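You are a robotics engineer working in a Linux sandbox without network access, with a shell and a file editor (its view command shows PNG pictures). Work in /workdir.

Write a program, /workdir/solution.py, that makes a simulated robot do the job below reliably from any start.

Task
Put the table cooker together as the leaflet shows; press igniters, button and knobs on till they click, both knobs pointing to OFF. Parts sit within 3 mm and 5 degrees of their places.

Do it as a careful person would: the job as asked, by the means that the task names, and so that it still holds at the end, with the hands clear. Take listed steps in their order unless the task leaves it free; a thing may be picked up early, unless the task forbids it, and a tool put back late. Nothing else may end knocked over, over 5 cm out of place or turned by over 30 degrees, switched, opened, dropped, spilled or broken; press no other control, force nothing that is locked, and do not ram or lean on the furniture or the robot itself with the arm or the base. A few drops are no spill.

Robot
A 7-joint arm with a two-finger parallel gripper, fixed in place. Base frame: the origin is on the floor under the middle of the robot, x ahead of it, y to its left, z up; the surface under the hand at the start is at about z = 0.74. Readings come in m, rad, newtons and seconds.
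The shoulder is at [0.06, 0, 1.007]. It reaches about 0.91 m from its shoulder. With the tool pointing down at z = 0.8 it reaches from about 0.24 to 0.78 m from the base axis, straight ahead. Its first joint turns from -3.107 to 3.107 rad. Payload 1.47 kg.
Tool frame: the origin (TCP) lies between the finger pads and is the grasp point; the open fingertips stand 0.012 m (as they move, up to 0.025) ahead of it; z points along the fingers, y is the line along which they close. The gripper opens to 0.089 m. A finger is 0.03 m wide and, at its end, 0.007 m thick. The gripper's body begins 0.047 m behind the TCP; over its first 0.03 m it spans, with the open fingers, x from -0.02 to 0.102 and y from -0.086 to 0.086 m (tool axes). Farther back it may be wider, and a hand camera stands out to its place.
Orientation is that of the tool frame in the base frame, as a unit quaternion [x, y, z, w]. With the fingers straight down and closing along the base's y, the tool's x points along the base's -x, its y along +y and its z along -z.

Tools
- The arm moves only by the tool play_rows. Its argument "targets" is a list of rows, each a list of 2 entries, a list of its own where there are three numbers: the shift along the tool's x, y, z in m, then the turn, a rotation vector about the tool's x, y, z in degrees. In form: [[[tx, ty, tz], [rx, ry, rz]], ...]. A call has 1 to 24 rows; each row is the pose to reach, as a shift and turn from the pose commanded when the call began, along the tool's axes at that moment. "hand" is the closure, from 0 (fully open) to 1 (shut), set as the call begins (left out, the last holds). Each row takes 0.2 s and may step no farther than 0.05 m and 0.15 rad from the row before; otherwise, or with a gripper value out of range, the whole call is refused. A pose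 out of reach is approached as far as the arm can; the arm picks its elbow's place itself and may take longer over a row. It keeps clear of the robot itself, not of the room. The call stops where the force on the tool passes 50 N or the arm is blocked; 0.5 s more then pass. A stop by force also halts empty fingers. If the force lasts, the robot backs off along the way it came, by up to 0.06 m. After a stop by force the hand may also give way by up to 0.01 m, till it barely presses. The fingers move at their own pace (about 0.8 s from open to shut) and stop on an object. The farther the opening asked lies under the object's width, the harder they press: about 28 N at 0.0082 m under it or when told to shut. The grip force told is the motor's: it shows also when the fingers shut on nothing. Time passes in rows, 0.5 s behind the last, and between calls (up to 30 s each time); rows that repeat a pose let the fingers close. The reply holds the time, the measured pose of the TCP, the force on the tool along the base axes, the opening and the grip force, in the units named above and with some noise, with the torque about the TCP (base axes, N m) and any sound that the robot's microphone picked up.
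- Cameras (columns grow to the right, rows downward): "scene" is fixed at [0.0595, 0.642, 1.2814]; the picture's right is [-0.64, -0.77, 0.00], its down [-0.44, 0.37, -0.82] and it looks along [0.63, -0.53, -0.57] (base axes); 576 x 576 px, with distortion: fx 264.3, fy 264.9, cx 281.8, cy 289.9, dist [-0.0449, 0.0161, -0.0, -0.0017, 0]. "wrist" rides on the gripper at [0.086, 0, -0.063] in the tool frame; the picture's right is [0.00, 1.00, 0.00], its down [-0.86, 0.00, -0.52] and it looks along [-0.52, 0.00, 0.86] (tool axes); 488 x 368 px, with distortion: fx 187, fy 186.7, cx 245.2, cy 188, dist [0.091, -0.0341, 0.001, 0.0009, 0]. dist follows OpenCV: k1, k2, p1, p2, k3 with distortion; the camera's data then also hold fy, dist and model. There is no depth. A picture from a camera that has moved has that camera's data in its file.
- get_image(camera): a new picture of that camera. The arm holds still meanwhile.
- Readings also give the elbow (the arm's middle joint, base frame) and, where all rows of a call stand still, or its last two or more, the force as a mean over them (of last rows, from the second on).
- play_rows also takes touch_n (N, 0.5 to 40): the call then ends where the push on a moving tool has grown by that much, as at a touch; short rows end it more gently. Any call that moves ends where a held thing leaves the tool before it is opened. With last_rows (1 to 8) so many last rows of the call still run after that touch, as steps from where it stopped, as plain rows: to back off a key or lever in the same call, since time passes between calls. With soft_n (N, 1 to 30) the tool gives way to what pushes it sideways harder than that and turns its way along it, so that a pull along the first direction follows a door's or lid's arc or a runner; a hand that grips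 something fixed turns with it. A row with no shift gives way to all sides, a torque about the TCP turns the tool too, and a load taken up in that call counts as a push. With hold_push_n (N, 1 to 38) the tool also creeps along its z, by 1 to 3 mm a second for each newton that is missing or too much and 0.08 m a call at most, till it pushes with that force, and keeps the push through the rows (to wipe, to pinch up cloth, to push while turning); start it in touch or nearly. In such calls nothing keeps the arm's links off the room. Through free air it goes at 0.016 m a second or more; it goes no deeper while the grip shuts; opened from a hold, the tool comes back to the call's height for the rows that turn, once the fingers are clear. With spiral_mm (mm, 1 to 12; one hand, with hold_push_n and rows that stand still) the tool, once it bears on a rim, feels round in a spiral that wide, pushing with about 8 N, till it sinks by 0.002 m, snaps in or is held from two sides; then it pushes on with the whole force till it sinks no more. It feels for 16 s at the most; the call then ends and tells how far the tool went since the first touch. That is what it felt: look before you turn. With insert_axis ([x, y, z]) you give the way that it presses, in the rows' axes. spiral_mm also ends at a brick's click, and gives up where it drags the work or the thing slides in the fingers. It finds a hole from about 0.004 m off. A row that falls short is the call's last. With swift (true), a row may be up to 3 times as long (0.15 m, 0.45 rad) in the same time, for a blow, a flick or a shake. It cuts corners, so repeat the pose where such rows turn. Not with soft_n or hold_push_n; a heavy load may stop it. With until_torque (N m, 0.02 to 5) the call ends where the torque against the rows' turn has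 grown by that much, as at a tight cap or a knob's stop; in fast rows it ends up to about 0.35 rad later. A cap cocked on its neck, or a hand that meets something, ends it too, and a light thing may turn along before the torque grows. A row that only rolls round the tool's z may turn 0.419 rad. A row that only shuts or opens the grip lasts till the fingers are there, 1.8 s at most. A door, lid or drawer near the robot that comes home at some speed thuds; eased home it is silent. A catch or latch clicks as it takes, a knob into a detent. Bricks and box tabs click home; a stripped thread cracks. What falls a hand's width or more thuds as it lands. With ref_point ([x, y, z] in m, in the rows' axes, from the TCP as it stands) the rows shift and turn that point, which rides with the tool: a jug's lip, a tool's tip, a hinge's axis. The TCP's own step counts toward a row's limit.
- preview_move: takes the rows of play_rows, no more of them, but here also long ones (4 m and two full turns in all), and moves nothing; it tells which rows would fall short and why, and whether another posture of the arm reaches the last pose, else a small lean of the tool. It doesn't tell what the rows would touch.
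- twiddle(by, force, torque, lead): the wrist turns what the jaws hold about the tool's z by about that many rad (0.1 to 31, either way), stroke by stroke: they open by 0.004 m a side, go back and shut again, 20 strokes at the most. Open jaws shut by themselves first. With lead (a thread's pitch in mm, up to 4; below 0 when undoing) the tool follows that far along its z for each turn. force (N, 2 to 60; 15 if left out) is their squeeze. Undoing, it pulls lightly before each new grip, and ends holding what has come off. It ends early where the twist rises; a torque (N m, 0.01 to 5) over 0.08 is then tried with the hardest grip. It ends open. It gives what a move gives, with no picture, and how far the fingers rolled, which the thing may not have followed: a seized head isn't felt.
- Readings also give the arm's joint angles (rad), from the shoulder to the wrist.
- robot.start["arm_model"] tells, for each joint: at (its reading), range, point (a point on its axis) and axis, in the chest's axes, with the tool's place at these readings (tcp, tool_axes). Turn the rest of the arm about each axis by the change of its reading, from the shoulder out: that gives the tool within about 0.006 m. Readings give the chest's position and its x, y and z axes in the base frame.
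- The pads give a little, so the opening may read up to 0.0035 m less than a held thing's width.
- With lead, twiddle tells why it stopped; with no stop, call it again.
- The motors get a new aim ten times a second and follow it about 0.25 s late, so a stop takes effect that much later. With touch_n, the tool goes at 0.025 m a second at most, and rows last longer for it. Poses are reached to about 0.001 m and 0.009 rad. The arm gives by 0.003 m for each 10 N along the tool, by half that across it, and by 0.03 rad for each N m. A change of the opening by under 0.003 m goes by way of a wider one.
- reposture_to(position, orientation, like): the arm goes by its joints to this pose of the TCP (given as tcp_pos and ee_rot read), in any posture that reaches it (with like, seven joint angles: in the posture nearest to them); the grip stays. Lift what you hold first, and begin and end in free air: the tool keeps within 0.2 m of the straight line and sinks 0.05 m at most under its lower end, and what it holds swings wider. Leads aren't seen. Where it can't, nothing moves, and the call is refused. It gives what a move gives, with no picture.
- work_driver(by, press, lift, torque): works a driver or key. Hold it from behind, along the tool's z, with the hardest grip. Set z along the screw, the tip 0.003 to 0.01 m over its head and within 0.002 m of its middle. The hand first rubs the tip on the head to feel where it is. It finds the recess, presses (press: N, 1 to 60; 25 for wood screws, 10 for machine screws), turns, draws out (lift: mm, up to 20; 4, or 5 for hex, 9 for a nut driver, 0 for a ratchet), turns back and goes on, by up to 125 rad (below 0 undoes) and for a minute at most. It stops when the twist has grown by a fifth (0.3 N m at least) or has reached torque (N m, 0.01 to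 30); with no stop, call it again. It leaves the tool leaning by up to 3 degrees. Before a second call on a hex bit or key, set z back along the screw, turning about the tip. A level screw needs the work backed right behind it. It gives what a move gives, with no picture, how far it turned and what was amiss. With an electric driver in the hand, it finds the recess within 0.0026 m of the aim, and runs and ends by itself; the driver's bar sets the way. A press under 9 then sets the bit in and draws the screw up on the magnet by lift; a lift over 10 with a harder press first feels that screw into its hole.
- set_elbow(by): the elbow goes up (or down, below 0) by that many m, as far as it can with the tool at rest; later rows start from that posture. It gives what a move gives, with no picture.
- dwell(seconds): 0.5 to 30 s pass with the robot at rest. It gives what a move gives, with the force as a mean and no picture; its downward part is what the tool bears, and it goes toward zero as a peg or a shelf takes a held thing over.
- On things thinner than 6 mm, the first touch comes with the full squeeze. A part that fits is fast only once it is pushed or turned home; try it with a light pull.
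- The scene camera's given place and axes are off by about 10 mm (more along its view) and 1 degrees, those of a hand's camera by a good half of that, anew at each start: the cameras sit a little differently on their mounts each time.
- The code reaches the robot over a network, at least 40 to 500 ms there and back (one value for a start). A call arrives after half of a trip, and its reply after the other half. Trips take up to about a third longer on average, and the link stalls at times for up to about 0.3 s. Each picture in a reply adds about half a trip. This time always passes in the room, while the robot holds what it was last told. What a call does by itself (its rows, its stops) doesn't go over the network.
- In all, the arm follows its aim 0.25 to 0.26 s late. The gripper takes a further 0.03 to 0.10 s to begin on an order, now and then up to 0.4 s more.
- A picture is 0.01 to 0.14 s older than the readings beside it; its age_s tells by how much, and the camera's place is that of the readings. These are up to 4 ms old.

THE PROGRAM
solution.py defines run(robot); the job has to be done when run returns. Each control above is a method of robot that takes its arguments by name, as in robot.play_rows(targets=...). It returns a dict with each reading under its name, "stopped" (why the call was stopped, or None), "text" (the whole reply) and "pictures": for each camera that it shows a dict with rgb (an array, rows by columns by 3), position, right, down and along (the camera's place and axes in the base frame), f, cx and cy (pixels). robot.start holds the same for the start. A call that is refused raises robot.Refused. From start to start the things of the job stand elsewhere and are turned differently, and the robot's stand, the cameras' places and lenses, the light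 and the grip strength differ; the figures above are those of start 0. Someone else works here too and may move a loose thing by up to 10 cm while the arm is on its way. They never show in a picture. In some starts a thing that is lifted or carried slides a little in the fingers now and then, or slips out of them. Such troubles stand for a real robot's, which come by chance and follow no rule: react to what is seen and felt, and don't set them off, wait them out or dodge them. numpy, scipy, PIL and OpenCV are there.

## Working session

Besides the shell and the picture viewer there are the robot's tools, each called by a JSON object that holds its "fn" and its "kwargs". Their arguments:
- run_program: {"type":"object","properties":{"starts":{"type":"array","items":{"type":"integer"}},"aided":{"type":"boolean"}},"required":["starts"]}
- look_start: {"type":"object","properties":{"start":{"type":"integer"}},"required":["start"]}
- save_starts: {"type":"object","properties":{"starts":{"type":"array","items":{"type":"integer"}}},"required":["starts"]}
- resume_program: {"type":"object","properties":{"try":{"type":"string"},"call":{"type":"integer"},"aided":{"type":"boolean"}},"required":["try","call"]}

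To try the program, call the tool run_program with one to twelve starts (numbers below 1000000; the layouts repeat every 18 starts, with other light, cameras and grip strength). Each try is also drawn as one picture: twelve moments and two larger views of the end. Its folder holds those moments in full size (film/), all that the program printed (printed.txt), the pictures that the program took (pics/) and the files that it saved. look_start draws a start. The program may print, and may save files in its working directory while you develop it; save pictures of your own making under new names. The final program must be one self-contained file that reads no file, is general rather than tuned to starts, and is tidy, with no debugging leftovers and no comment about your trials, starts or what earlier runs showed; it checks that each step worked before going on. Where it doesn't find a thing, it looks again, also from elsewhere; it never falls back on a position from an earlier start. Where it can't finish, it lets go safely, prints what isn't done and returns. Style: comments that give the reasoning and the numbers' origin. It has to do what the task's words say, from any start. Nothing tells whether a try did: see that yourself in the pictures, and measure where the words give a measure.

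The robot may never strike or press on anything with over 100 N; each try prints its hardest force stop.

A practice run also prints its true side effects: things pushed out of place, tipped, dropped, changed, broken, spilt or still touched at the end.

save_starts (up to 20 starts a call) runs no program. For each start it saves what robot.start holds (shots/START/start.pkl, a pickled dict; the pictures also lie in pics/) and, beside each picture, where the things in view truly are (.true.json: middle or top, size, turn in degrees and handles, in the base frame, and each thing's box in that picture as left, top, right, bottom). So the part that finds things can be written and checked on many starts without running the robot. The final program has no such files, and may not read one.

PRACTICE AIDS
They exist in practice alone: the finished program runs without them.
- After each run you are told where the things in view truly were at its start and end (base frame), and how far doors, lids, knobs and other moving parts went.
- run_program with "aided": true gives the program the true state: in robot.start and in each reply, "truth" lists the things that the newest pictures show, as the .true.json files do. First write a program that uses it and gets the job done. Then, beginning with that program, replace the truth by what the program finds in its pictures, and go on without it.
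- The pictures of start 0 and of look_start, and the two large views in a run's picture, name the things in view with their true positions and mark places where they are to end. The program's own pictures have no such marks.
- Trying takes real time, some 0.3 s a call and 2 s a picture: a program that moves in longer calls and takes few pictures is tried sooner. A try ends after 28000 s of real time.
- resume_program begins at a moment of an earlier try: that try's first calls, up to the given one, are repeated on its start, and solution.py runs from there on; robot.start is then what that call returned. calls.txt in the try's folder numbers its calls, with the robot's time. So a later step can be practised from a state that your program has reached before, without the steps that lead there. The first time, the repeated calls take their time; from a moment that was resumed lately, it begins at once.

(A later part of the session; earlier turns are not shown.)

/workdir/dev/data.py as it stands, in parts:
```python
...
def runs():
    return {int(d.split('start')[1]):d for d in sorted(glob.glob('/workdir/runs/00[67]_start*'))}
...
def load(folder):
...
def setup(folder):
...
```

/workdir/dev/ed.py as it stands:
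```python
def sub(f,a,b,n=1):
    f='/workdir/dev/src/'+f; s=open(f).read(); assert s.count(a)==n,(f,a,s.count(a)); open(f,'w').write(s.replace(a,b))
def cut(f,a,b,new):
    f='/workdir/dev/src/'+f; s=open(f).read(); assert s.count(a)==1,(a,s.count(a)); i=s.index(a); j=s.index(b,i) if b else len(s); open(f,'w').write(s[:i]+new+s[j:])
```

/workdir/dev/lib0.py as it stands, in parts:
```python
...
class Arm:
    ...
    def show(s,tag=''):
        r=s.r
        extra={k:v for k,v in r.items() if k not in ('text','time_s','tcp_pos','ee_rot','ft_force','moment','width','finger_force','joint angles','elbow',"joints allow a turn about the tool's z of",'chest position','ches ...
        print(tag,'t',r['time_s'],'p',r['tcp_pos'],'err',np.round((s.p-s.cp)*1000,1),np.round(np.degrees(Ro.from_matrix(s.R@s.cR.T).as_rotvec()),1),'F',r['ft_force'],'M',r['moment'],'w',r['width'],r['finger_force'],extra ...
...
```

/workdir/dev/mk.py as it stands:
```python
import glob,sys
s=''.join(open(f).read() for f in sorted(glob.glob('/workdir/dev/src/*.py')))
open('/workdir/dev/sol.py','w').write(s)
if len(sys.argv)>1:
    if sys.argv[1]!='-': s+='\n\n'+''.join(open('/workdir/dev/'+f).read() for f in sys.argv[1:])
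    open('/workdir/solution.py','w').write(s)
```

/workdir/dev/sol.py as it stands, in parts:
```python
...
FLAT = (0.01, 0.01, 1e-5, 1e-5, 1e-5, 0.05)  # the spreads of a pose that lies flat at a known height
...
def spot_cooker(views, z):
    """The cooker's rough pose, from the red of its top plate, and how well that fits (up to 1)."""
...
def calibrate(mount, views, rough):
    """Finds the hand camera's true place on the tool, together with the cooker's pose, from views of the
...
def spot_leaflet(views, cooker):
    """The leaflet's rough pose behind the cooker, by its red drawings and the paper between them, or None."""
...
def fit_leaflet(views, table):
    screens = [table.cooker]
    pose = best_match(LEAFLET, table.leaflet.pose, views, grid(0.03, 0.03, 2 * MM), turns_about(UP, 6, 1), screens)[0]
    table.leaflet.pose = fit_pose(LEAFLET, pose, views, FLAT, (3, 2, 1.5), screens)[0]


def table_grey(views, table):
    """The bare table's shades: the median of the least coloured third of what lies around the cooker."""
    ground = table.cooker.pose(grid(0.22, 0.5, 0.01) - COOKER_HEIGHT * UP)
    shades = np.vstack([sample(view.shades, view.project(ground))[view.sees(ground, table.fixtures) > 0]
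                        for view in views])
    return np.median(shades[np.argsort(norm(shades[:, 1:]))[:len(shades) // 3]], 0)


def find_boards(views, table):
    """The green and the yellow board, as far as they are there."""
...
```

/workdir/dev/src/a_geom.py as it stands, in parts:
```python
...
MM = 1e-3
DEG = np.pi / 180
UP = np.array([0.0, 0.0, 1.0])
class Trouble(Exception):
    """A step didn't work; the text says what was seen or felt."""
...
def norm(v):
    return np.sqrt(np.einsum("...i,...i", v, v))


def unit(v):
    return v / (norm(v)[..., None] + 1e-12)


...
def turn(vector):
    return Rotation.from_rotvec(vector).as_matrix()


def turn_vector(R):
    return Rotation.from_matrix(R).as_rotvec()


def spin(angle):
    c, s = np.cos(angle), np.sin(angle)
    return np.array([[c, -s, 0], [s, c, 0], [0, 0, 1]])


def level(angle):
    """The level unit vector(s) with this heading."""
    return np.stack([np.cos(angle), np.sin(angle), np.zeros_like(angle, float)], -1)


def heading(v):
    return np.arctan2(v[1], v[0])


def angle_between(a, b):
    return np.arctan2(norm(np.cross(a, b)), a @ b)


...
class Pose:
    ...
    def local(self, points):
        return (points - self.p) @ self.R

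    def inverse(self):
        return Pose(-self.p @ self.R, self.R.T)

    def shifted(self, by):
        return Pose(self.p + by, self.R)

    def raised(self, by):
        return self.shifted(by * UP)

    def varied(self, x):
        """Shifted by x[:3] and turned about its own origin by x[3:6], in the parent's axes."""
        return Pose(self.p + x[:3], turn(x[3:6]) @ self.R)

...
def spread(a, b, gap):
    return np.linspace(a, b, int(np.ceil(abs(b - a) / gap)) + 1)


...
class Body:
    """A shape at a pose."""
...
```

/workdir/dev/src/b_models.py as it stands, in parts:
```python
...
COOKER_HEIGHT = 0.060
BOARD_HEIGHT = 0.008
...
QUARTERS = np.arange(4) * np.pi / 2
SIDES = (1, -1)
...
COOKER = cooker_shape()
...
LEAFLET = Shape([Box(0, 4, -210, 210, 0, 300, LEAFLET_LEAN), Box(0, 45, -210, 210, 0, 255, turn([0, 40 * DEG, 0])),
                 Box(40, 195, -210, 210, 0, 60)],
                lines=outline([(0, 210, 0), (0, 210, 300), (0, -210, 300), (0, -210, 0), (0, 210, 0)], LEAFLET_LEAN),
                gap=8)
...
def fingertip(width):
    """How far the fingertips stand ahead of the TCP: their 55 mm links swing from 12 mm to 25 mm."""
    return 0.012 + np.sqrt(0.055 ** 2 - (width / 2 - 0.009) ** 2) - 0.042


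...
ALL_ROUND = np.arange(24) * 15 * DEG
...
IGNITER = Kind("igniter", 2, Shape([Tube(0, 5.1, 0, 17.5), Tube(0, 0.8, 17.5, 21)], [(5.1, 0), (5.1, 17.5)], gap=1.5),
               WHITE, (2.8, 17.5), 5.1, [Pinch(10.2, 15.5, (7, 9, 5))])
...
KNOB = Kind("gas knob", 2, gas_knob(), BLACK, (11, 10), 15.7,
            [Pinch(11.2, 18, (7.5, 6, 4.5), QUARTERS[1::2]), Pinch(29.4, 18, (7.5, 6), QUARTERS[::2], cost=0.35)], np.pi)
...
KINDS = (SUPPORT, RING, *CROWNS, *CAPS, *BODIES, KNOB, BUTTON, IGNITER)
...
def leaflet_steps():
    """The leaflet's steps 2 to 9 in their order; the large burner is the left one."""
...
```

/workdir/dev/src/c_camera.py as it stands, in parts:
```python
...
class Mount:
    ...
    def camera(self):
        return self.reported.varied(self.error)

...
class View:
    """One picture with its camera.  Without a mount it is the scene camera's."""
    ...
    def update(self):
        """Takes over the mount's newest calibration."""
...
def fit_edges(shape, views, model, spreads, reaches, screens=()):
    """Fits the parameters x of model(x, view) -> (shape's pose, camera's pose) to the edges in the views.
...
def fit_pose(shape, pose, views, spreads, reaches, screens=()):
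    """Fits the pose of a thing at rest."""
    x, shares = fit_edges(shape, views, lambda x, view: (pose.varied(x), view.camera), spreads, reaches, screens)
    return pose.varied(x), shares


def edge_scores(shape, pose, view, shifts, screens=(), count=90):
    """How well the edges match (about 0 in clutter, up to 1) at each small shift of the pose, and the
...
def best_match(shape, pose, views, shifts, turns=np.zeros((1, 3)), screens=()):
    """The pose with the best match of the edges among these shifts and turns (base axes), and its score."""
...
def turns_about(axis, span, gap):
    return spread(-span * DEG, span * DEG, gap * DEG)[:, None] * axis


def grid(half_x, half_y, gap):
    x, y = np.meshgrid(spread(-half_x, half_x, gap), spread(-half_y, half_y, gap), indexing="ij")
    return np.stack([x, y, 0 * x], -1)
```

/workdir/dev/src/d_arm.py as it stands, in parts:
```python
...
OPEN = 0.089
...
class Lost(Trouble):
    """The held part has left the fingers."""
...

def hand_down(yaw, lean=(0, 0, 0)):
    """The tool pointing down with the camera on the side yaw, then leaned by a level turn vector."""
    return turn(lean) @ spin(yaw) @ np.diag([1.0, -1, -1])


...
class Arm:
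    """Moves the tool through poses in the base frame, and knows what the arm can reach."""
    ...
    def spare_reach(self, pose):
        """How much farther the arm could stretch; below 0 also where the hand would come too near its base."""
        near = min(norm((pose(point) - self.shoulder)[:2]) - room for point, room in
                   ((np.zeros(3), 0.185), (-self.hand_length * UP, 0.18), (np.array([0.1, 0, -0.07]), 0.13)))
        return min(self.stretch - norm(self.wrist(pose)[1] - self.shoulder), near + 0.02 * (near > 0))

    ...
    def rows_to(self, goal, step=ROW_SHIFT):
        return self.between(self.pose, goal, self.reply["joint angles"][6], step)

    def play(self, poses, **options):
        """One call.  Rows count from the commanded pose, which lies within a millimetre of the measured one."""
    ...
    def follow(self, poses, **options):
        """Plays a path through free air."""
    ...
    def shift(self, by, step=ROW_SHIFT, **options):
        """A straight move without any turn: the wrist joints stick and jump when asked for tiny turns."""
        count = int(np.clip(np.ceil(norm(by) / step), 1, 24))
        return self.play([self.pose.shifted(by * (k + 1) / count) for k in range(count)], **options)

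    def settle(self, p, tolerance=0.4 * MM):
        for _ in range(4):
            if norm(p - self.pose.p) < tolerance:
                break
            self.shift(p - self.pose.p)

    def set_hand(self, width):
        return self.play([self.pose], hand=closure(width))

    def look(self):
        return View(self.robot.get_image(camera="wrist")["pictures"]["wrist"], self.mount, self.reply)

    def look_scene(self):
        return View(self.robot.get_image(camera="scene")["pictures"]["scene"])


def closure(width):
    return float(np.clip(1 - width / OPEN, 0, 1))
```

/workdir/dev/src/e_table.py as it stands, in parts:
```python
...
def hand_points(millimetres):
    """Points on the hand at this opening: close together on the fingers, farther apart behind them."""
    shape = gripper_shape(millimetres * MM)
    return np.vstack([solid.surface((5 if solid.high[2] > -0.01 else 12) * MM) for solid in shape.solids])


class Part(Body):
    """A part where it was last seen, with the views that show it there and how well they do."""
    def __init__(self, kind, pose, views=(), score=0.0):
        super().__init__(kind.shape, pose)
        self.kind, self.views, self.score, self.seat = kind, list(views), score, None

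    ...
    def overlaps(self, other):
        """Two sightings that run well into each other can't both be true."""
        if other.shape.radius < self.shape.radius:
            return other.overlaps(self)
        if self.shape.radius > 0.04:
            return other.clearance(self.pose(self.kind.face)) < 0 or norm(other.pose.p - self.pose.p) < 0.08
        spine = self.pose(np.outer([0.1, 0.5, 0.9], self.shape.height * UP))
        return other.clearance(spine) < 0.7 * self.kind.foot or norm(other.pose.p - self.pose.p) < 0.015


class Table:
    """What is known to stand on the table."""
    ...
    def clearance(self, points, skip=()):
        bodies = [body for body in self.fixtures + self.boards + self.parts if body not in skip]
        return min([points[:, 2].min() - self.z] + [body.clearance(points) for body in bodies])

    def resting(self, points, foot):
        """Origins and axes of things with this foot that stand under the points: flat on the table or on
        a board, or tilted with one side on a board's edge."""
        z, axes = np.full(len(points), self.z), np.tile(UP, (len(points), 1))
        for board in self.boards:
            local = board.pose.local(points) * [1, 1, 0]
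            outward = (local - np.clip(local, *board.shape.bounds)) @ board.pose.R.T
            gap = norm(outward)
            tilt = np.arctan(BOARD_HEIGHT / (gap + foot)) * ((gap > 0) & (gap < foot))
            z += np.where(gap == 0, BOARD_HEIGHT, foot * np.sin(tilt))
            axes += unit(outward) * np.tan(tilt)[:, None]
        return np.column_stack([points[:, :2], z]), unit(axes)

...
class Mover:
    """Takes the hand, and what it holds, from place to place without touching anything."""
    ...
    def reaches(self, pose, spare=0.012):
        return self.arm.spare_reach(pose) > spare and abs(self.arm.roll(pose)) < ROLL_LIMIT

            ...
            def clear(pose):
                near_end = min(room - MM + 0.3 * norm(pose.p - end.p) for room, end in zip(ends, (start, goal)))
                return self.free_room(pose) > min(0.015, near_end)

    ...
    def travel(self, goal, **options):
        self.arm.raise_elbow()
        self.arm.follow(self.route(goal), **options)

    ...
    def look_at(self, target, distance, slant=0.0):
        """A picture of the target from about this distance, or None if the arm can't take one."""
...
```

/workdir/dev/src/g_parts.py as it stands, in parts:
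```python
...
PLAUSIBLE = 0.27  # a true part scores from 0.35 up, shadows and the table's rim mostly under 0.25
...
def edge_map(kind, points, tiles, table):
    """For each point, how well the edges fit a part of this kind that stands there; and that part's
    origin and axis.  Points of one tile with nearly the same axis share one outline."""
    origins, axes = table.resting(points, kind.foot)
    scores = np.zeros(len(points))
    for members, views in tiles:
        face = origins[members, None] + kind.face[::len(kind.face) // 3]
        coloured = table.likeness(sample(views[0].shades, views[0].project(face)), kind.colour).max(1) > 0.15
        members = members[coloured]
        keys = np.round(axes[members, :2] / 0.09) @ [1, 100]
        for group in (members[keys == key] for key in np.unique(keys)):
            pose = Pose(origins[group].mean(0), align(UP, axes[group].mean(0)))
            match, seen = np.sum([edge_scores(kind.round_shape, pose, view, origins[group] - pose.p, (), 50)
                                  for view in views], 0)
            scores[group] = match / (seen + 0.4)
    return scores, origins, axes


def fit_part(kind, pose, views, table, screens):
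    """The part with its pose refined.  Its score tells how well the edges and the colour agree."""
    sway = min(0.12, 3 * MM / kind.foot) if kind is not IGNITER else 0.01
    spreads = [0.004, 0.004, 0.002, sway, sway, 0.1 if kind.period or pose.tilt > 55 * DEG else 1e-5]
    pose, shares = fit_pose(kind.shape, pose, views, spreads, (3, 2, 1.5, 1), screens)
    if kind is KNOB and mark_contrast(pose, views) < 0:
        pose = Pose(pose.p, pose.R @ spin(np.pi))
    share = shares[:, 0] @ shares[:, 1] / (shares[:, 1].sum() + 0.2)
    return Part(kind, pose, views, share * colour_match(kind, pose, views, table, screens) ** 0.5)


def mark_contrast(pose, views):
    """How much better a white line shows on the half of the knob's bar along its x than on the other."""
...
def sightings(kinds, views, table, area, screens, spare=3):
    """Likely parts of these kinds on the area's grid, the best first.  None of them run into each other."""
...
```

```bash
cd /workdir/dev; python3 - <<'EOF'
from ed import *
cut('b_models.py','BRASS = ','\n','BRASS = (-0.1, 0.17, 0.8), (0.7, 0.2, 0.42)')
sub('e_table.py','< 0.7 * self.kind.foot','< 0.7 * self.shape.radius')
sub('g_parts.py','kind.colour).max(1) > 0.15','kind.colour).max(1) > 0.12')
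EOF
cat > src/h_grips.py <<'EOF'


# ------------------------------------------------------------- choosing a grip

HALF_FINGER = 0.015
APPROACH_GAP, RELEASE_GAP = 5.5 * MM, 3 * MM  # between each open pad and the part
HOVER = 0.055                                 # from here the camera sees the part in the middle of its picture
TIGHT, ROOMY = 1.1 * MM, 4 * MM               # the hand is placed to about 1 mm
LEANS = np.array([0, 10, -10, 20, -20, 30, -30, 40, -40, 48, -48, 56, -56, 64, -64]) * DEG


class Grip:
    """The tool's pose on a part (tool, in the part's frame), with the spot that the pads close on."""

    def __init__(self, tool, spot, width, cost):
        self.tool, self.spot, self.width, self.cost = tool, spot, width, cost

    def opening(self, gap):
        return min(self.width + 2 * gap, OPEN)


def pinch_pose(spot, closing, lean, depth, width):
    """The tool that closes on the spot along the heading closing, leaned about that line, with its lowest
    corner by depth under the spot; None if too little of the pad would be on the spot."""
    aside = np.clip(0.02 * np.sin(lean), -0.009, 0.009)  # toward the lower corner
    on_pad = (depth - (HALF_FINGER - abs(aside)) * abs(np.sin(lean))) / np.cos(lean)
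    if on_pad < 2.5 * MM:
        return None
    R = hand_down(closing + np.pi / 2, lean * level(closing + np.pi))
    return Pose(spot - R @ [aside, 0, fingertip(width) - on_pad], R)


def standing_grips(part):
    for pinch, lean in itertools.product(part.kind.pinches, LEANS[:11]):
        for closing, (rank, depth), flip in itertools.product(pinch.headings, enumerate(pinch.depths),
                                                              (0, np.pi) if pinch.spot[:2].any() else (0,)):
            spot = spin(closing) @ pinch.spot
            tool = pinch_pose(spot, closing + flip, lean, depth, pinch.width)
            if tool:
                yield Grip(tool, spot, pinch.width, pinch.cost + 1.2 * abs(lean) + 0.1 * rank)


def lying_grips(part):
    """Grips across a round part that lies on its side, with the fingers' corners just over the ground."""
    pinch, along = part.kind.pinches[0], heading(part.pose.axis)
    for lean, side, back in itertools.product(LEANS, SIDES, (1.5 * MM, 4 * MM, 7 * MM)):
        spot = (pinch.spot[2] - back) * UP
        tool = pinch_pose(part.pose(spot), along + side * np.pi / 2, lean, pinch.width / 2 - 1.3 * MM, pinch.width)
        if tool:
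            yield Grip(part.pose.inverse() @ tool, spot, pinch.width, 0.5 * abs(lean) + 0.03 * abs(back / MM - 7))


def rising(tool):
    """The way up that keeps a part between the pads."""
    return unit(UP - tool.R[:, 1] * tool.R[2, 1])


class Plan:
    """A grip and where it takes the part: to goal, or by drop over it if the fingers have no room there."""

    def __init__(self, grip, goal, drop):
        self.grip, self.goal, self.drop = grip, goal, drop


class Planner:
    def __init__(self, mover):
        self.mover, self.arm, self.table = mover, mover.arm, mover.table

    def posture_cost(self, tool):
        """The camera is best kept off the robot's side, where the last joint runs out."""
        if not (self.mover.reaches(tool) and self.mover.reaches(tool.raised(HOVER))):
            return np.inf
        roll, spare = abs(self.arm.roll(tool)), self.arm.spare_reach(tool)
        return 0.04 * roll + 0.7 * max(roll - 2.2, 0) + 0.2 * angle_between(tool.axis, -UP) + 15 * max(0.02 - spare, 0)

    def room_cost(self, tool, widths, part, whole_way=True):
        """What the lack of room around the hand at this pose and on its way down to it costs."""
        room = np.inf
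        for width in widths:
            room = min(room, self.mover.room(tool, width, [part]))
            if room < TIGHT:
                return np.inf
        for height, needed in ((0.008, TIGHT), (0.025, ROOMY), (HOVER, 2 * ROOMY)) if whole_way else ():
            if self.mover.room(tool.shifted(height * rising(tool)), widths[0], [part]) < needed:
                return np.inf
        return 0.12 * max(ROOMY - room, 0) / MM

    def pick_cost(self, part, grip):
        tool, opening = part.pose @ grip.tool, grip.opening(APPROACH_GAP)
        fingers = tool(hand_points(round(opening / MM)))
        if min(part.clearance(fingers + height * rising(tool)) for height in (0, 0.006)) < TIGHT:
            return np.inf
        return self.room_cost(tool, (opening, grip.width), part)

    def place_cost(self, part, grip, tool, drops):
        """The cost of letting go at this pose of the tool, and the least drop that leaves room for it."""
        best = np.inf, 0
        for drop in drops:
            if 0.06 * drop / MM < best[0]:
                cost = self.room_cost(tool.raised(drop), (grip.opening(RELEASE_GAP), grip.width), part, False)
                best = min(best, (cost + 0.06 * drop / MM, drop))
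        if best[0] < np.inf and self.mover.room(tool.raised(HOVER), grip.opening(RELEASE_GAP), [part]) < 2 * ROOMY:
            return np.inf, 0
        return best

    def plan(self, part, goals, drops, avoid=()):
        """The cheapest grip that takes the part to one of the goals, or None.  The cheap checks come first,
        and the search ends where no further grip can do better."""
        options = []
        for grip in lying_grips(part) if part.lying else standing_grips(part):
            tool = part.pose @ grip.tool
            tried = sum(angle_between(tool.R[:, 0], other.R[:, 0]) < 20 * DEG for other in avoid)
            options.append((grip.cost + self.posture_cost(tool) + 0.5 * tried, grip))
        known, best = {}, (np.inf, None)
        for cost, grip in sorted(options, key=lambda option: option[0]):
            if cost >= best[0] - 0.1:
                break
            cost += self.pick_cost(part, grip)
            if cost >= best[0]:
                continue
            tools = [goal @ grip.tool for goal in goals]
            for posture, i in sorted((self.posture_cost(tool), i) for i, tool in enumerate(tools)):
                if cost + posture >= best[0] - 0.03:
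                    break
                key = tuple(np.round([*tools[i].p / MM, *tools[i].R[:, [0, 2]].ravel() * 20, grip.width / MM]))
                if key not in known:
                    known[key] = self.place_cost(part, grip, tools[i], drops)
                if cost + posture + known[key][0] < best[0]:
                    best = cost + posture + known[key][0], Plan(grip, goals[i], known[key][1])
        return best[1]

    def plan_seat(self, part, seat, avoid=()):
        goals = [self.table.cooker.pose @ Pose(seat.pose.p, spin(yaw)) for yaw in seat.yaws]
        # A part that is let go early must already be 3 mm deep in its hole.
        drops = [0] if seat.clicks else spread(0, min(seat.entry - 3 * MM, 8 * MM), MM)
        return self.plan(part, goals, drops, avoid)

    def free_spots(self, part, count):
        """Flat, empty places on the boards or beside the cooker, within easy reach."""
        points = self.table.cooker.pose(grid(0.15, 0.42, 0.02).reshape(-1, 3) - [0.02, 0, COOKER_HEIGHT])
        origins, axes = self.table.resting(points, part.shape.radius + 0.015)
        rims = np.min([self.table.resting(points + 0.03 * level(a), MM)[0][:, 2] for a in QUARTERS], 0)
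        spots = []
        for origin in origins[(axes[:, 2] > 0.9999) & (rims > origins[:, 2] - MM)]:
            room = min(body.clearance(origin[None] + 0.01 * UP, 0.2) for body in self.table.screens(part))
            if room > part.shape.radius + 0.012:
                spots.append((abs(norm((origin - self.arm.shoulder)[:2]) - 0.45) - 2 * min(room, 0.11), origin))
        chosen = []
        for _, origin in sorted(spots, key=lambda spot: spot[0]):
            if len(chosen) < count and all(norm(origin - other) > 0.05 for other in chosen):
                chosen.append(origin)
        return chosen

    def plan_halt(self, part, avoid=()):
        """A move to a free place from where the part can be gripped better: stood up if that can be done."""
        spots = self.free_spots(part, 4)
        standing = [Pose(spot, spin(yaw)) for spot in spots for yaw in ALL_ROUND[::2]]
        plan = self.plan(part, standing, np.array([0, 1.5, 3]) * MM, avoid)
        if plan or not part.lying:
            return plan
        # With its top toward the robot, a hand that leans outward can take it and stand it up.
        lying = [Pose(spot + part.kind.foot * UP, spin(self.arm.bearing(spot) + yaw) @ turn([0, -np.pi / 2, 0]))
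                 for spot in spots for yaw in np.array([0, 40, -40]) * DEG]
        rolled = turn([0, 0, heading(UP @ lying[0].R) - heading(UP @ part.pose.R)])
        return self.plan(part, [Pose(pose.p, pose.R @ rolled) for pose in lying], np.array([0, 1.5]) * MM, avoid)
EOF
cat > src/i_job.py <<'EOF'


# -------------------------------------------------------------------- the job

# Turn, forward lean and sideways lean (degrees) of the hand for the calibration's views.
CALIBRATION_VIEWS = (150, 0, 0), (90, 25, 0), (30, 0, 20), (-30, 30, 0), (-90, 0, -20), (-150, 0, 0)
# What the survey looks at (mm, cooker's frame); each view covers about 0.2 m all round.
SURVEY_SPOTS = (230, 350), (40, 330), (-130, 380), (-160, 190), (-160, 0), (-160, -190), (-130, -380), (40, -330), (230, -350)
ATTEMPTS = 8


class Job:
    def __init__(self, robot):
        self.robot, self.arm, self.table = robot, Arm(robot), Table()
        self.mover = Mover(self.arm, self.table)
        self.planner = Planner(self.mover)
        self.seats = leaflet_steps()

    # ---- looking

    def find_cooker(self):
        """Finds the cooker and the leaflet, and calibrates the hand camera."""
        arm, table, start = self.arm, self.table, self.robot.start
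        first = [View(start["pictures"]["scene"]), View(start["pictures"]["wrist"], arm.mount, start)]
        rough, score = spot_cooker(first, table.z + COOKER_HEIGHT)
        for bearing in np.array([0, 50, -50]) * DEG:
            if score < 0.3:
                high = Pose(0.42 * level(bearing) + (table.z + 0.42) * UP, hand_down(bearing, -0.5 * level(bearing + np.pi / 2)))
                arm.follow(arm.rows_to(arm.pose.raised(high.p[2] - arm.pose.p[2])))
                arm.follow(arm.rows_to(high))
                first += [arm.look(), arm.look_scene()]
                rough, score = spot_cooker(first, table.z + COOKER_HEIGHT)
        if score < 0.3:
            raise Trouble("no cooker is to be seen")
        table.cooker = Body(COOKER, rough)
        side, views = -np.sign(arm.reply["joint angles"][6]) or 1, []
        for swing, pitch, sway in np.array(CALIBRATION_VIEWS) * DEG:
            yaw = arm.bearing(rough.p) + side * swing
            R = hand_down(yaw, sway * level(yaw) - pitch * level(yaw + np.pi / 2))
            with suppress(NoWay):
                self.mover.travel(Pose(rough.p - R @ (np.array([-0.08, 0, 0.225]) + arm.mount.camera.p), R))
                views.append(arm.look())
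        table.cooker.pose = calibrate(arm.mount, views, rough)
        table.z = table.cooker.pose.p[2] - COOKER_HEIGHT
        first[1].update()
        leaflet = spot_leaflet(first + views, table.cooker.pose)
        if leaflet:
            table.leaflet = Body(LEAFLET, leaflet)
            fit_leaflet(views, table)
        return views

    def survey(self, more_views=(), offset=(0, 0)):
        """Looks over the whole table and notes the boards and every loose part."""
        table, cooker = self.table, self.table.cooker.pose
        spots = [cooker(np.array([x + offset[0], y + offset[1] * np.sign(y), -50]) * MM) for x, y in SURVEY_SPOTS]
        if norm(spots[-1] - self.arm.pose.p) < norm(spots[0] - self.arm.pose.p):
            spots.reverse()
        views = [view for view in (self.mover.look_at(spot, 0.25) for spot in spots) if view]
        if table.grey is None:
            table.grey = table_grey(views, table)
        if table.leaflet:
            fit_leaflet([*views, *more_views], table)
        table.boards = list(find_boards(views, table))
        table.parts = [part for part in table.parts if part.seat]
        area = cooker(grid(0.31, 0.56, 2.5 * MM) + [0.06, 0, -0.045])
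        table.parts += sightings(self.wanted(), [*views, *more_views], table, area, table.screens())

    def wanted(self):
        return [kind for kind in KINDS if any(seat.kind is kind and not seat.part for seat in self.seats)]

    def search_around(self, point, span):
        """Takes a new look at the loose parts around a point, where something is not as it was."""
        table = self.table
        point = np.array([*point[:2], table.z + 0.015])
        views = [view for view in (self.mover.look_at(point, 0.25), self.mover.look_at(point, 0.22, 28 * DEG)) if view]
        if views:
            table.parts = [part for part in table.parts if part.seat or np.abs(part.pose.p - point)[:2].max() > span - 0.01]
            table.parts += sightings(self.wanted(), views, table, point + grid(span, span, 2.5 * MM), table.screens(), 1)

    def inspect(self, part):
        """Looks at a doubtful part closely from two sides; returns what is really there, or None."""
        table = self.table
        views = [view for view in (self.mover.look_at(part.middle, 0.16), self.mover.look_at(part.middle, 0.16, 35 * DEG)) if view]
        if not views:
            return part
        table.parts.remove(part)
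        alike = [kind for kind in self.wanted() if kind.colour is part.kind.colour]
        found = sightings(alike, views, table, part.middle + grid(0.02, 0.02, MM), table.screens(), 1)
        found = [other for other in found if other.score > 0.33]
        for other in found:
            other.inspected = True
        table.parts += found
        return next((other for other in found if other.kind is part.kind), None)

    def locate(self, seat):
        """A loose part for this seat.  If none is known, the table is surveyed again, from other places."""
        for offset in ((0, 0), (50, 40), (-30, -60), None):
            while True:
                loose = [part for part in self.table.parts if part.kind is seat.kind and not part.seat]
                if not loose:
                    break
                part = max(loose, key=lambda part: min(part.score, 0.5) - 0.2 * norm(part.pose.p - self.seat_pose(seat).p))
                if not part.inspected and (part.score < 0.45 or part.kind is IGNITER):
                    part = self.inspect(part)
                if part:
                    return part
            if offset:
                print(f"No loose {seat.kind.name} is known; looking over the table again.")
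                self.survey(offset=offset)
        raise Hopeless(f"no loose {seat.kind.name} is to be found")

    def still_there(self, part, view):
        """False if the view shows the part's place well, and no such part on it."""
        match, seen = edge_scores(part.shape, part.pose, view, grid(3 * MM, 3 * MM, MM).reshape(-1, 3), self.table.screens(part))
        near = norm(part.pose.p - view.camera.p) < (0.2 if part.kind is IGNITER else 0.27)
        return not (near and seen.mean() > 0.6 and (match / (seen + 0.05)).max() < 0.14)

    def seat_pose(self, seat):
        return self.table.cooker.pose @ seat.pose

    def follow_cooker(self, view):
        """Notes where the cooker now stands; it is loose, and may have been pushed."""
        table, screens = self.table, [part for part in self.table.parts if part.seat or part is self.mover.held]
        pose, shares = fit_pose(COOKER, table.cooker.pose, [view], np.array(FLAT) / 8, (3, 2, 1.5), screens)
        log("cooker", np.round(table.cooker.pose.local(pose.p) / MM, 1), np.round(shares, 2))
        if shares[0, 0] < 0.3:
            return False
        moved = pose @ table.cooker.pose.inverse()
        if norm(pose.p - table.cooker.pose.p) > 1.2 * MM:
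            table.cooker.pose = pose
            for part in table.parts:
                if part.seat:
                    part.pose = moved @ part.pose
        return True

    # ---- handling

    def hover(self, part, grip):
        """Goes over the part with the fingers ready, and measures its pose from there."""
        tool = part.pose @ grip.tool
        self.mover.travel(tool.shifted(HOVER * rising(tool)), hand=closure(grip.opening(APPROACH_GAP)))
        view, table = self.arm.look(), self.table
        gone = [other for other in table.parts if not other.seat and not self.still_there(other, view)]
        if gone:
            table.parts = [other for other in table.parts if other not in gone]
            print(f"The {gone[0].kind.name} is no longer where it was seen; looking around.")
            self.search_around(gone[0].pose.p, 0.125)
            raise Changed("things had moved")
        screens = table.screens(part)
        views = [view] + part.views[:2]
        start = best_match(part.shape, part.pose, [view], grid(3 * MM, 3 * MM, 0.75 * MM), screens=screens)[0]
        if norm(start.p - part.pose.p) > 2.5 * MM:
            views = [view]
        seen = fit_part(part.kind, start, views, table, screens)
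        log("hover", np.round((seen.pose.p - part.pose.p) / MM, 1), round(seen.pose.tilt / DEG), round(part.score, 2), round(seen.score, 2), len(views))
        if seen.score < PLAUSIBLE:
            self.inspect(part)
            raise Changed("it didn't look as before")
        before, part.pose, part.views = part.pose, seen.pose, views
        # A round part's own turn means nothing; a knob that was taken the wrong way round needs a new plan.
        return norm(seen.pose.p - before.p) < 3 * MM and norm(turn_vector(seen.pose.R @ before.R.T)) < 8 * DEG

    def pick(self, part, grip):
        arm, tool = self.arm, part.pose @ grip.tool
        way = rising(tool)
        arm.follow(arm.rows_to(tool.shifted(0.022 * way), 0.015))
        arm.settle(tool.p + 0.022 * way, MM)
        arm.shift(tool.p - arm.pose.p, 4 * MM, touch_n=6)
        if norm(tool.p - arm.pose.p) > 3 * MM:
            log("short by", np.round((tool.p - arm.pose.p) / MM, 1))
            arm.shift(HOVER * way)
            raise Trouble("the fingers met something on their way down")
        arm.settle(tool.p, 0.7 * MM)
        arm.set_hand(0)
        log("grip", round(arm.width / MM, 1), round(grip.width / MM, 1), np.round(tool.local(arm.pose.p) / MM, 1), arm.reply["ft_force"])
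        if abs(arm.width + MM - grip.width) > 3.5 * MM:
            found = arm.width
            arm.set_hand(max(grip.opening(APPROACH_GAP), found + 0.006))
            arm.shift(HOVER * way)
            raise Trouble(f"the fingers closed to {found / MM:.0f} mm instead of {grip.width / MM:.0f} mm")
        # The pads centre the part between them; along them it stays where it stood.
        held = grip.tool.inverse()
        off = arm.pose.local(part.pose(grip.spot)) - held(grip.spot)
        self.mover.held, self.mover.grip = part, held.shifted(off * [1, 0, 1])
        self.hold_width = arm.width
        arm.shift(0.015 * way, 5 * MM)
        arm.shift((HOVER - 0.015) * UP, 0.02)

    def measure_grip(self, view):
        """Measures how the part sits in the fingers, where it may have slid or turned."""
        part, tool = self.mover.held, view.tool
        if abs(self.arm.width - self.hold_width) > 4 * MM:
            raise Lost("the fingers have closed on less than they held")
        expected = tool @ self.mover.grip
        shifts = grid(0.012, 0.012, MM)[..., [0, 2, 1]] @ tool.R.T
        starts = [expected, best_match(part.shape, expected, [view], shifts, turns_about(tool.R[:, 1], 24, 4))[0]]
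        fits = []
        for start in starts:
            held = tool.inverse() @ start
            x, shares = fit_edges(part.shape, [view], lambda x, view: (tool @ held.varied(x), view.camera),
                                  [0.002, 0.0005, 0.001, 0.02, 0.05, 0.02], (3, 2, 1.5, 1))
            fits.append((shares[0, 0], held.varied(x)))
        share, held = fits[0] if fits[0][0] > fits[1][0] - 0.12 else fits[1]
        log("in hand", np.round([f[0] for f in fits], 2), np.round((held.p - self.mover.grip.p) / MM, 1), np.round(turn_vector(held.R @ self.mover.grip.R.T) / DEG, 1))
        if share > 0.25:
            self.mover.grip = held
        part.pose = tool @ self.mover.grip

    def carry(self, plan, lift):
        """Takes the held part over its goal, and returns the view from there."""
        self.mover.travel((plan.goal @ self.mover.grip.inverse()).raised(lift))
        view = self.arm.look()
        self.measure_grip(view)
        return view

    def lower(self, tool, height):
        """Lowers the tool till it touches, at most to this height over the pose; returns its height over it."""
        self.arm.shift((tool.p[2] + height - self.arm.pose.p[2]) * UP, 1.5 * MM, touch_n=3)
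        return self.arm.pose.p[2] - tool.p[2]

    def insert(self, seat, plan):
        arm, cooker = self.arm, self.table.cooker.pose
        self.follow_cooker(self.carry(plan, seat.entry + 0.022))
        tool = self.table.cooker.pose @ cooker.inverse() @ plan.goal @ self.mover.grip.inverse()
        over = tool.raised(seat.entry + 4 * MM)
        arm.follow(arm.rows_to(over, 0.01))
        arm.settle(over.p)
        log("over", np.round((arm.pose.p - over.p) / MM, 1), np.round(turn_vector(arm.pose.R @ tool.R.T) / DEG, 1))
        arm.clicked = False
        height = self.lower(tool, plan.drop or -2 * MM)
        log("touch", round(height / MM, 1), "drop", round(plan.drop / MM, 1), arm.clicked)
        if not arm.clicked and height > max(seat.entry - 3 * MM, plan.drop + 1.2 * MM):
            arm.play([arm.pose] * 4, hold_push_n=12, spiral_mm=4, insert_axis=(-UP @ arm.pose.R).tolist())
            height = arm.pose.p[2] - tool.p[2]
            log("spiral", np.round((arm.pose.p - tool.p) / MM, 1), arm.clicked, arm.reply["stopped"][:60] if arm.reply["stopped"] else None)
        if seat.clicks and not arm.clicked and height < seat.entry - 2 * MM:
            arm.shift(-(height + 6 * MM) * UP, MM, touch_n=20)
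            log("push", np.round((arm.pose.p - tool.p) / MM, 1), arm.clicked, arm.reply["ft_force"])
            self.ease_off()
        elif not seat.clicks and plan.drop + 1.5 * MM < height < seat.entry - 2 * MM:
            height = self.lower(tool, plan.drop or -2 * MM)
        if not arm.clicked and (seat.clicks or height > seat.entry - 1.5 * MM):
            arm.shift(0.02 * UP, 5 * MM)
            return False
        return True

    def ease_off(self):
        """Takes back what the arm has given (3 mm for 10 N), or it would spring down as the fingers open."""
        for _ in range(3):
            push = self.arm.reply["ft_force"][2]
            if push > 4:
                self.arm.shift((push - 2) * 0.3 * MM * UP)

    def release(self, grip):
        part, arm = self.mover.held, self.arm
        part.pose = arm.pose @ self.mover.grip
        arm.set_hand(grip.opening(RELEASE_GAP))
        self.mover.held = None
        arm.shift(0.015 * UP, 5 * MM)
        arm.shift((HOVER - 0.015) * UP, 0.02)

    def set_down(self, plan):
        """Puts the held part on a free place of the table."""
        part = self.mover.held
        self.carry(plan, 0.04)
        tool = plan.goal @ self.mover.grip.inverse()
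        self.arm.follow(self.arm.rows_to(tool.raised(plan.drop + 8 * MM), 0.015))
        log("set down", round(self.lower(tool, plan.drop - 2 * MM) / MM, 1), plan.drop)
        self.release(plan.grip)
        part.pose, part.views, part.inspected = plan.goal, [], False
        self.inspect(part)

    def seated(self, seat, goal, views):
        """Whether the views show the part in its seat.  Seen at a slant, a part that sits too high seems shifted."""
        kind, screens = seat.kind, self.table.screens(seat.part)
        start = best_match(kind.shape, goal, views, grid(8 * MM, 8 * MM, MM), screens=screens)[0]
        sway = min(0.05, 2 * MM / kind.foot) if kind is not IGNITER else 0.01
        fits = [fit_pose(kind.shape, pose, views, [0.002, 0.002, 0.0002, sway, sway, 0.1 if kind.period else 1e-5],
                         (2, 1.5, 1), screens) for pose in (goal, start)]
        pose, shares = fits[0] if fits[0][1][:, 0].mean() > fits[1][1][:, 0].mean() - 0.1 else fits[1]
        off, turned = norm(pose.p - goal.p), norm(turn_vector(pose.R @ goal.R.T))
        log("seated", np.round(goal.local(pose.p) / MM, 1), np.round(turn_vector(pose.R @ goal.R.T) / DEG, 1), np.round([f[1][:, 0].mean() for f in fits], 2), round(mark_contrast(pose, views), 2) if kind is KNOB else "")
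        return shares[:, 0].mean() > 0.25 and off < 2.5 * MM and turned < 4.5 * DEG

    def fit(self, seat, tried):
        """One go at a seat: either the part goes in, or it is brought to where it can be gripped for that."""
        part = self.locate(seat)
        for _ in range(3):
            direct = self.planner.plan_seat(part, seat, tried)
            plan = direct or self.planner.plan_halt(part, tried)
            if not plan:
                raise Hopeless(f"there is no room to grip the {part.kind.name}")
            tool = part.pose @ plan.grip.tool
            log(seat.name, "direct" if direct else "halt", "R", round(norm(part.pose.p[:2]), 2), "tilt", round(part.pose.tilt / DEG), "lean", round(angle_between(plan.grip.tool.axis, -UP) / DEG), "roll", round(self.arm.roll(tool), 1), round(self.arm.roll(plan.goal @ plan.grip.tool), 1))
            tried.append(tool)
            if self.hover(part, plan.grip):
                break
            tried.pop()
        self.pick(part, plan.grip)
        if not direct:
            self.set_down(plan)
            tried.clear()
            return False
        if not any(self.insert(seat, plan) for _ in range(3)):
            raise Trouble("it didn't go into its place")
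        self.release(plan.grip)
        seat.part, part.seat = part, seat
        part.pose = self.seat_pose(seat) @ Pose(R=self.table.cooker.pose.R.T @ plan.goal.R)
        if not self.seated(seat, part.pose, [self.arm.look()]):
            log("NOT SEATED")
        return True

    def assemble(self, seat):
        tried = []
        for _ in range(ATTEMPTS):
            try:
                if self.fit(seat, tried):
                    return
            except Changed:
                continue
            except Hopeless:
                raise
            except Trouble as trouble:
                print(f"{seat.name}: {trouble}")
                raise
        raise Hopeless("too many attempts")


def log(*words):
    print("  ", *words)


def run(robot):
    job = Job(robot)
    job.survey(job.find_cooker())
    for seat in job.seats:
        job.assemble(seat)
EOF
python3 - <<'EOF'
from ed import *
sub('d_arm.py','''def hand_down(''','''class Changed(Trouble):
    """The table was not as noted, and has been looked at again."""


class Hopeless(Trouble):
    """Another go would not help."""


def hand_down(''')
sub('e_table.py','self.kind, self.views, self.score, self.seat = kind, list(views), score, None','self.kind, self.views, self.score, self.seat, self.inspected = kind, list(views), score, None, False')
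EOF
cat > t8.py <<'EOF'
from data import *
import sys
from multiprocessing import Pool
def one(sf):
    s,f=sf; d,mount,views,table,T=setup(f)
    class Rb: start=d['start']
    job=Job(Rb); job.arm.mount=mount; job.table.__dict__.update(table.__dict__); table=job.table
    K={k.name:k for k in KINDS}
    table.parts=[Part(K[n],p,(),sc) for n,p,sc in pickle.load(open(f+'/parts.pkl','rb'))]
    o=[]; t00=time.time()
    for seat in job.seats:
        loose=[p for p in table.parts if p.kind is seat.kind and not p.seat]
        if not loose: o.append(seat.name+' none'); continue
        part=max(loose,key=lambda p:p.score); t=time.time()
        plan=job.planner.plan_seat(part,seat); direct=bool(plan); plan=plan or job.planner.plan_halt(part)
        if not plan: o.append(f'{seat.name} NOPLAN'); 
        else:
            tool=part.pose@plan.grip.tool; lean=angle_between(plan.grip.tool.axis,-UP)/DEG
            if not direct or lean>5 or time.time()-t>4 or s==0: o.append(f"{''.join(w[0] for w in seat.name.split())}{'' if direct else ' HALT'} R{norm(part.pose.p[:2]):.2f} t{part.pose.tilt/DEG:.0f} l{lean:.0f} d{plan.drop/MM:.0f} {time.time()-t:.0f}s")
        part.seat=seat; part.pose=job.seat_pose(seat)
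    print(s,round(time.time()-t00),'; '.join(o),flush=True)
if __name__=='__main__':
    cv2.setNumThreads(1)
    Pool(2).map(one,[x for x in runs().items() if x[0]!=11 and (len(sys.argv)<2 or str(x[0]) in sys.argv)],1)
EOF
python3 mk.py; export OMP_NUM_THREADS=1 OPENBLAS_NUM_THREADS=1; timeout 550 python3 t8.py
```

```text
0 92 li R0.40 t0 l0 d0 7s; ri R0.42 t0 l0 d0 5s; ldr R0.87 t0 l30 d8 26s; rdr R0.73 t2 l0 d8 34s; lbb R0.87 t1 l30 d0 1s; sbb R0.50 t1 l0 d0 1s; lfc R0.67 t1 l0 d0 2s; sfc R0.37 t19 l0 d0 1s; lfc R0.44 t2 l0 d0 5s; sfc R0.48 t0 l0 d0 7s; lps R0.73 t0 l0 d0 0s; rps R0.56 t5 l0 d0 0s; lgk R0.54 t2 l0 d0 0s; rgk R0.36 t1 l0 d0 0s; sb R0.38 t2 l0 d0 1s
3 102 li R0.34 t0 l0 d0 7s; ri R0.33 t0 l0 d0 6s; ldr R0.71 t0 l0 d8 35s; rdr R0.76 t1 l0 d8 25s; lbb R0.37 t3 l0 d5 9s; sbb R0.72 t21 l20 d0 1s; lfc R0.53 t1 l0 d0 7s; sfc R0.33 t2 l0 d0 5s; sb R0.35 t1 l10 d0 2s
12 100 li R0.33 t0 l0 d0 5s; ri R0.74 t0 l0 d0 6s; ldr R0.66 t9 l0 d8 42s; rdr R0.85 t10 l40 d8 27s; lbb R0.85 t0 l30 d0 1s; lfc R0.59 t1 l0 d0 6s; sfc R0.44 t0 l0 d0 8s; rgk R0.77 t9 l10 d0 0s
1 116 li R0.31 t0 l0 d0 6s; ri R0.30 t0 l0 d0 7s; ldr R0.67 t0 l0 d8 43s; rdr R0.71 t10 l0 d8 31s; lbb R0.58 t1 l0 d5 10s; lfc R0.78 t2 l10 d0 1s; lfc R0.49 t1 l0 d0 6s; sfc R0.63 t2 l0 d0 6s
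13 78 li R0.62 t0 l0 d0 8s; ri R0.37 t0 l10 d0 4s; ldr R0.91 t0 l48 d8 8s; rdr R0.69 t7 l0 d8 37s; lbb R0.83 t1 l20 d0 1s; sfc R0.76 t6 l10 d0 2s; lfc R0.66 t1 l0 d0 7s; sfc R0.33 t1 l0 d0 7s
14 111 li R0.30 t0 l0 d0 8s; ri R0.32 t0 l10 d0 6s; ldr R0.74 t0 l0 d8 32s; rdr R0.68 t7 l0 d8 36s; lbb R0.79 t1 l10 d0 5s; large flame crown NOPLAN; lfc R0.61 t1 l0 d0 7s; sfc R0.58 t1 l0 d0 8s
2 130 li R0.43 t0 l0 d0 7s; ri R0.54 t0 l0 d0 8s; ldr R0.64 t0 l0 d8 42s; rdr R0.82 t9 l30 d8 39s; lbb R0.68 t1 l0 d5 10s; lfc R0.81 t1 l30 d0 1s; lfc R0.60 t0 l0 d0 7s; sfc R0.29 t0 l20 d0 10s
4 105 li R0.41 t0 l0 d0 5s; ri R0.73 t0 l0 d0 8s; ldr R0.74 t0 l0 d8 32s; rdr R0.86 t7 l30 d8 37s; lbb R0.73 t1 l0 d5 9s; small flame crown none; lfc R0.60 t2 l0 d0 7s
5 114 ri R0.61 t0 l0 d0 8s; ldr R0.72 t7 l0 d8 32s; rdr R0.83 t7 l30 d8 40s; lbb R0.73 t1 l0 d5 10s; sfc R0.63 t8 l10 d0 2s; lfc R0.79 t1 l10 d0 7s; sfc R0.48 t1 l0 d0 7s
6 118 li R0.58 t0 l20 d0 10s; ri R0.53 t0 l0 d0 6s; ldr R0.78 t1 l0 d8 29s; rdr R0.58 t1 l0 d8 41s; lbb R0.58 t1 l0 d5 9s; small burner body NOPLAN; lfc R0.75 t5 l10 d0 2s; lfc R0.27 t24 l20 d0 6s; sfc R0.33 t0 l0 d0 6s
```

```bash
cd /workdir/dev; python3 - <<'EOF'
from ed import *
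cut('h_grips.py','class Grip:','def pinch_pose','''class Grip:
    """The tool's pose on a part (tool, in the part's frame), with the spot that the pads close on.
    The grips of one family differ only by a turn that leaves the part looking the same."""

    def __init__(self, tool, spot, width, cost, family=None):
        self.tool, self.spot, self.width, self.cost, self.family = tool, spot, width, cost, family or self

    def opening(self, gap):
        return min(self.width + 2 * gap, OPEN)


''')
sub('h_grips.py','''                yield Grip(tool, spot, pinch.width, pinch.cost + 1.2 * abs(lean) + 0.1 * rank)''','''                family = pinch, lean, depth, flip, closing if part.kind is KNOB else 0
                yield Grip(tool, spot, pinch.width, pinch.cost + 1.2 * abs(lean) + 0.1 * rank, family)''')
cut('h_grips.py','    def room_cost','    def plan_seat','''    def least_room(self, tool, widths, part):
        room = np.inf
        for width in widths:
            room = min(room, self.mover.room(tool, width, [part])) if room >= TIGHT else room
        return room

    def pick_cost(self, part, grip):
        """What the lack of room costs, around the hand at the part and on its way down to it."""
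        tool, opening = part.pose @ grip.tool, grip.opening(APPROACH_GAP)
        room = self.least_room(tool, (opening, grip.width), part)
        if room < TIGHT:
            return np.inf
        fingers = tool(hand_points(round(opening / MM)))
        if any(part.clearance(fingers + height * rising(tool)) < TIGHT for height in (0, 0.006)):
            return np.inf
        for height, needed in ((0.008, TIGHT), (0.025, ROOMY), (HOVER, 2 * ROOMY)):
            if self.mover.room(tool.shifted(height * rising(tool)), opening, [part]) < needed:
                return np.inf
        return 0.1 * max(ROOMY - room, 0) / MM

    def best_place(self, part, grip, goals, drops):
        """The cost of the best of the goals for this grip, the tool's pose there and the least drop that
        leaves the fingers room."""
        widths, best, compared = (grip.opening(RELEASE_GAP), grip.width), (np.inf, None, 0), 0
        tools = [goal @ grip.tool for goal in goals]
        for posture, tool in sorted(zip(map(self.posture_cost, tools), tools), key=lambda option: option[0]):
            if posture >= best[0] - 0.03 or compared > 6:
                break
            if (self.least_room(tool.raised(drops[-1]), widths, part) >= TIGHT
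                    and self.mover.room(tool.raised(HOVER), widths[0], [part]) > 2 * ROOMY):
                rooms = ((self.least_room(tool.raised(drop), widths, part), drop) for drop in drops)
                room, drop = next(option for option in rooms if option[0] >= TIGHT)
                cost, compared = posture + 0.05 * (drop + max(ROOMY - room, 0)) / MM, compared + 1
                if cost < best[0]:
                    best = cost, tool, drop
        return best

    def plan(self, part, goals, drops, avoid=()):
        """The cheapest grip that takes the part to one of the goals, or None.  Grips like those to avoid
        cost more.  The search ends where no further grip can do clearly better."""
        options = []
        for grip in lying_grips(part) if part.lying else standing_grips(part):
            tool = part.pose @ grip.tool
            tried = sum(angle_between(tool.R[:, 0], other.R[:, 0]) < 20 * DEG for other in avoid)
            options.append((grip.cost + self.posture_cost(tool) + 0.5 * tried, grip))
        places, best = {}, (np.inf, None)
        for cost, grip in sorted(options, key=lambda option: option[0]):
            least = min([place[0] for place in places.values()], default=0)
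            if cost + (least if best[1] else 0) >= best[0] - 0.05:
                break
            if cost + places.get(grip.family, [0])[0] < best[0]:
                cost += self.pick_cost(part, grip)
                if cost < best[0]:
                    if grip.family not in places:
                        places[grip.family] = self.best_place(part, grip, goals, drops)
                    more, tool, drop = places[grip.family]
                    if cost + more < best[0]:
                        best = cost + more, Plan(grip, tool @ grip.tool.inverse(), drop)
        return best[1]

''')
sub('e_table.py','''        bodies = [body for body in self.fixtures + self.boards + self.parts if body not in skip]
        return min([points[:, 2].min() - self.z] + [body.clearance(points) for body in bodies])''','''        """The least distance from the points to anything here, as far as it is under 0.03."""
        room = min(points[:, 2].min() - self.z, self.leaflet.clearance(points) if self.leaflet else 0.03)
        low = points[points[:, 2] < self.z + 0.125]  # all else stays under the top of a fitted pan support
        if len(low):
            middle, size = (low.min(0) + low.max(0)) / 2, norm(np.ptp(low, axis=0)) / 2 + 0.03
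            for body in [self.cooker, *self.boards, *self.parts]:
                if body not in skip and norm(body.pose.p - middle) < size + body.shape.radius + 0.02:
                    room = min(room, body.clearance(low, max(room, MM)))
        return room''')
sub('g_parts.py','''    sway = min(0.12, 3 * MM / kind.foot) if kind is not IGNITER else 0.01
    spreads = [0.004, 0.004, 0.002, sway, sway, 0.1 if kind.period or pose.tilt > 55 * DEG else 1e-5]
''','''    lying = pose.tilt > 55 * DEG
    levels = table.resting(pose.p + np.vstack([0 * UP, (kind.foot + 2 * MM) * level(ALL_ROUND)]), 0)[0][:, 2]
    sway = 0.002 if np.ptp(levels) == 0 or kind is IGNITER else min(0.12, 3 * MM / kind.foot)
    spreads = [0.004, 0.004, 0.002 if np.ptp(levels) else 0.0002, sway, sway, 0.1 if kind.period or lying else 1e-5]
''')
sub('e_table.py','tilt = np.arctan(BOARD_HEIGHT / (gap + foot))','tilt = np.arctan2(BOARD_HEIGHT, gap + foot)')
EOF
python3 mk.py; export OMP_NUM_THREADS=1 OPENBLAS_NUM_THREADS=1; timeout 400 python3 t6.py; timeout 170 python3 t8.py 6 14 0 13
```

```text
0 0+36s 2   FALSE small burner body 0.42 [235. 367.]; FALSE igniter 0.28 [ -87. -534.]
3 0+37s 2   small flame crown s0.35 e0.9 tilt0/0 yaw0
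1 0+33s 2 MISSED [('large flame crown', 0)] FALSE gas knob 0.33 [221. 356.]
12 0+33s 2   FALSE igniter 0.27 [ -36. -486.]
13 0+33s 2   
14 0+34s 2   igniter s0.34 e0.3 tilt0/0 yaw0; large flame crown s0.28 e0.7 tilt0/0 yaw0
2 0+33s 2   
4 0+33s 2   
5 0+33s 2   small flame crown s0.56 e1.4 tilt8/0 yaw0
6 0+34s 2   igniter s0.59 e5.0 tilt0/88 yaw0; gas knob s0.38 e1.8 tilt0/0 yaw3; igniter s0.37 e0.5 tilt0/0 yaw0
7 0+35s 2   
8 0+33s 2   
9 0+32s 2   FALSE igniter 0.30 [-124. -511.]
0 14 li R0.40 t0 l0 d0 2s; ri R0.42 t0 l0 d0 2s; ldr R0.87 t0 l30 d8 1s; rdr R0.73 t2 l0 d6 2s; lbb R0.87 t0 l30 d0 0s; sbb R0.50 t0 l0 d0 1s; lfc R0.67 t0 l0 d0 1s; sfc R0.37 t19 l0 d0 1s; lfc R0.44 t0 l0 d0 1s; sfc R0.48 t0 l0 d0 1s; lps R0.73 t0 l0 d0 0s; rps R0.56 t5 l0 d0 0s; lgk R0.54 t2 l0 d0 0s; rgk R0.36 t0 l0 d0 0s; sb R0.38 t0 l0 d0 1s
13 15 ri R0.37 t0 l10 d0 2s; ldr R0.91 t0 l48 d8 1s; lbb R0.83 t1 l20 d0 1s
14 16 ri R0.32 t0 l10 d0 2s; lbb R0.79 t0 l10 d0 1s; lfc R0.84 t0 l30 d0 1s
6 19 small burner body NOPLAN; lfc R0.27 t24 l20 d0 1s
```

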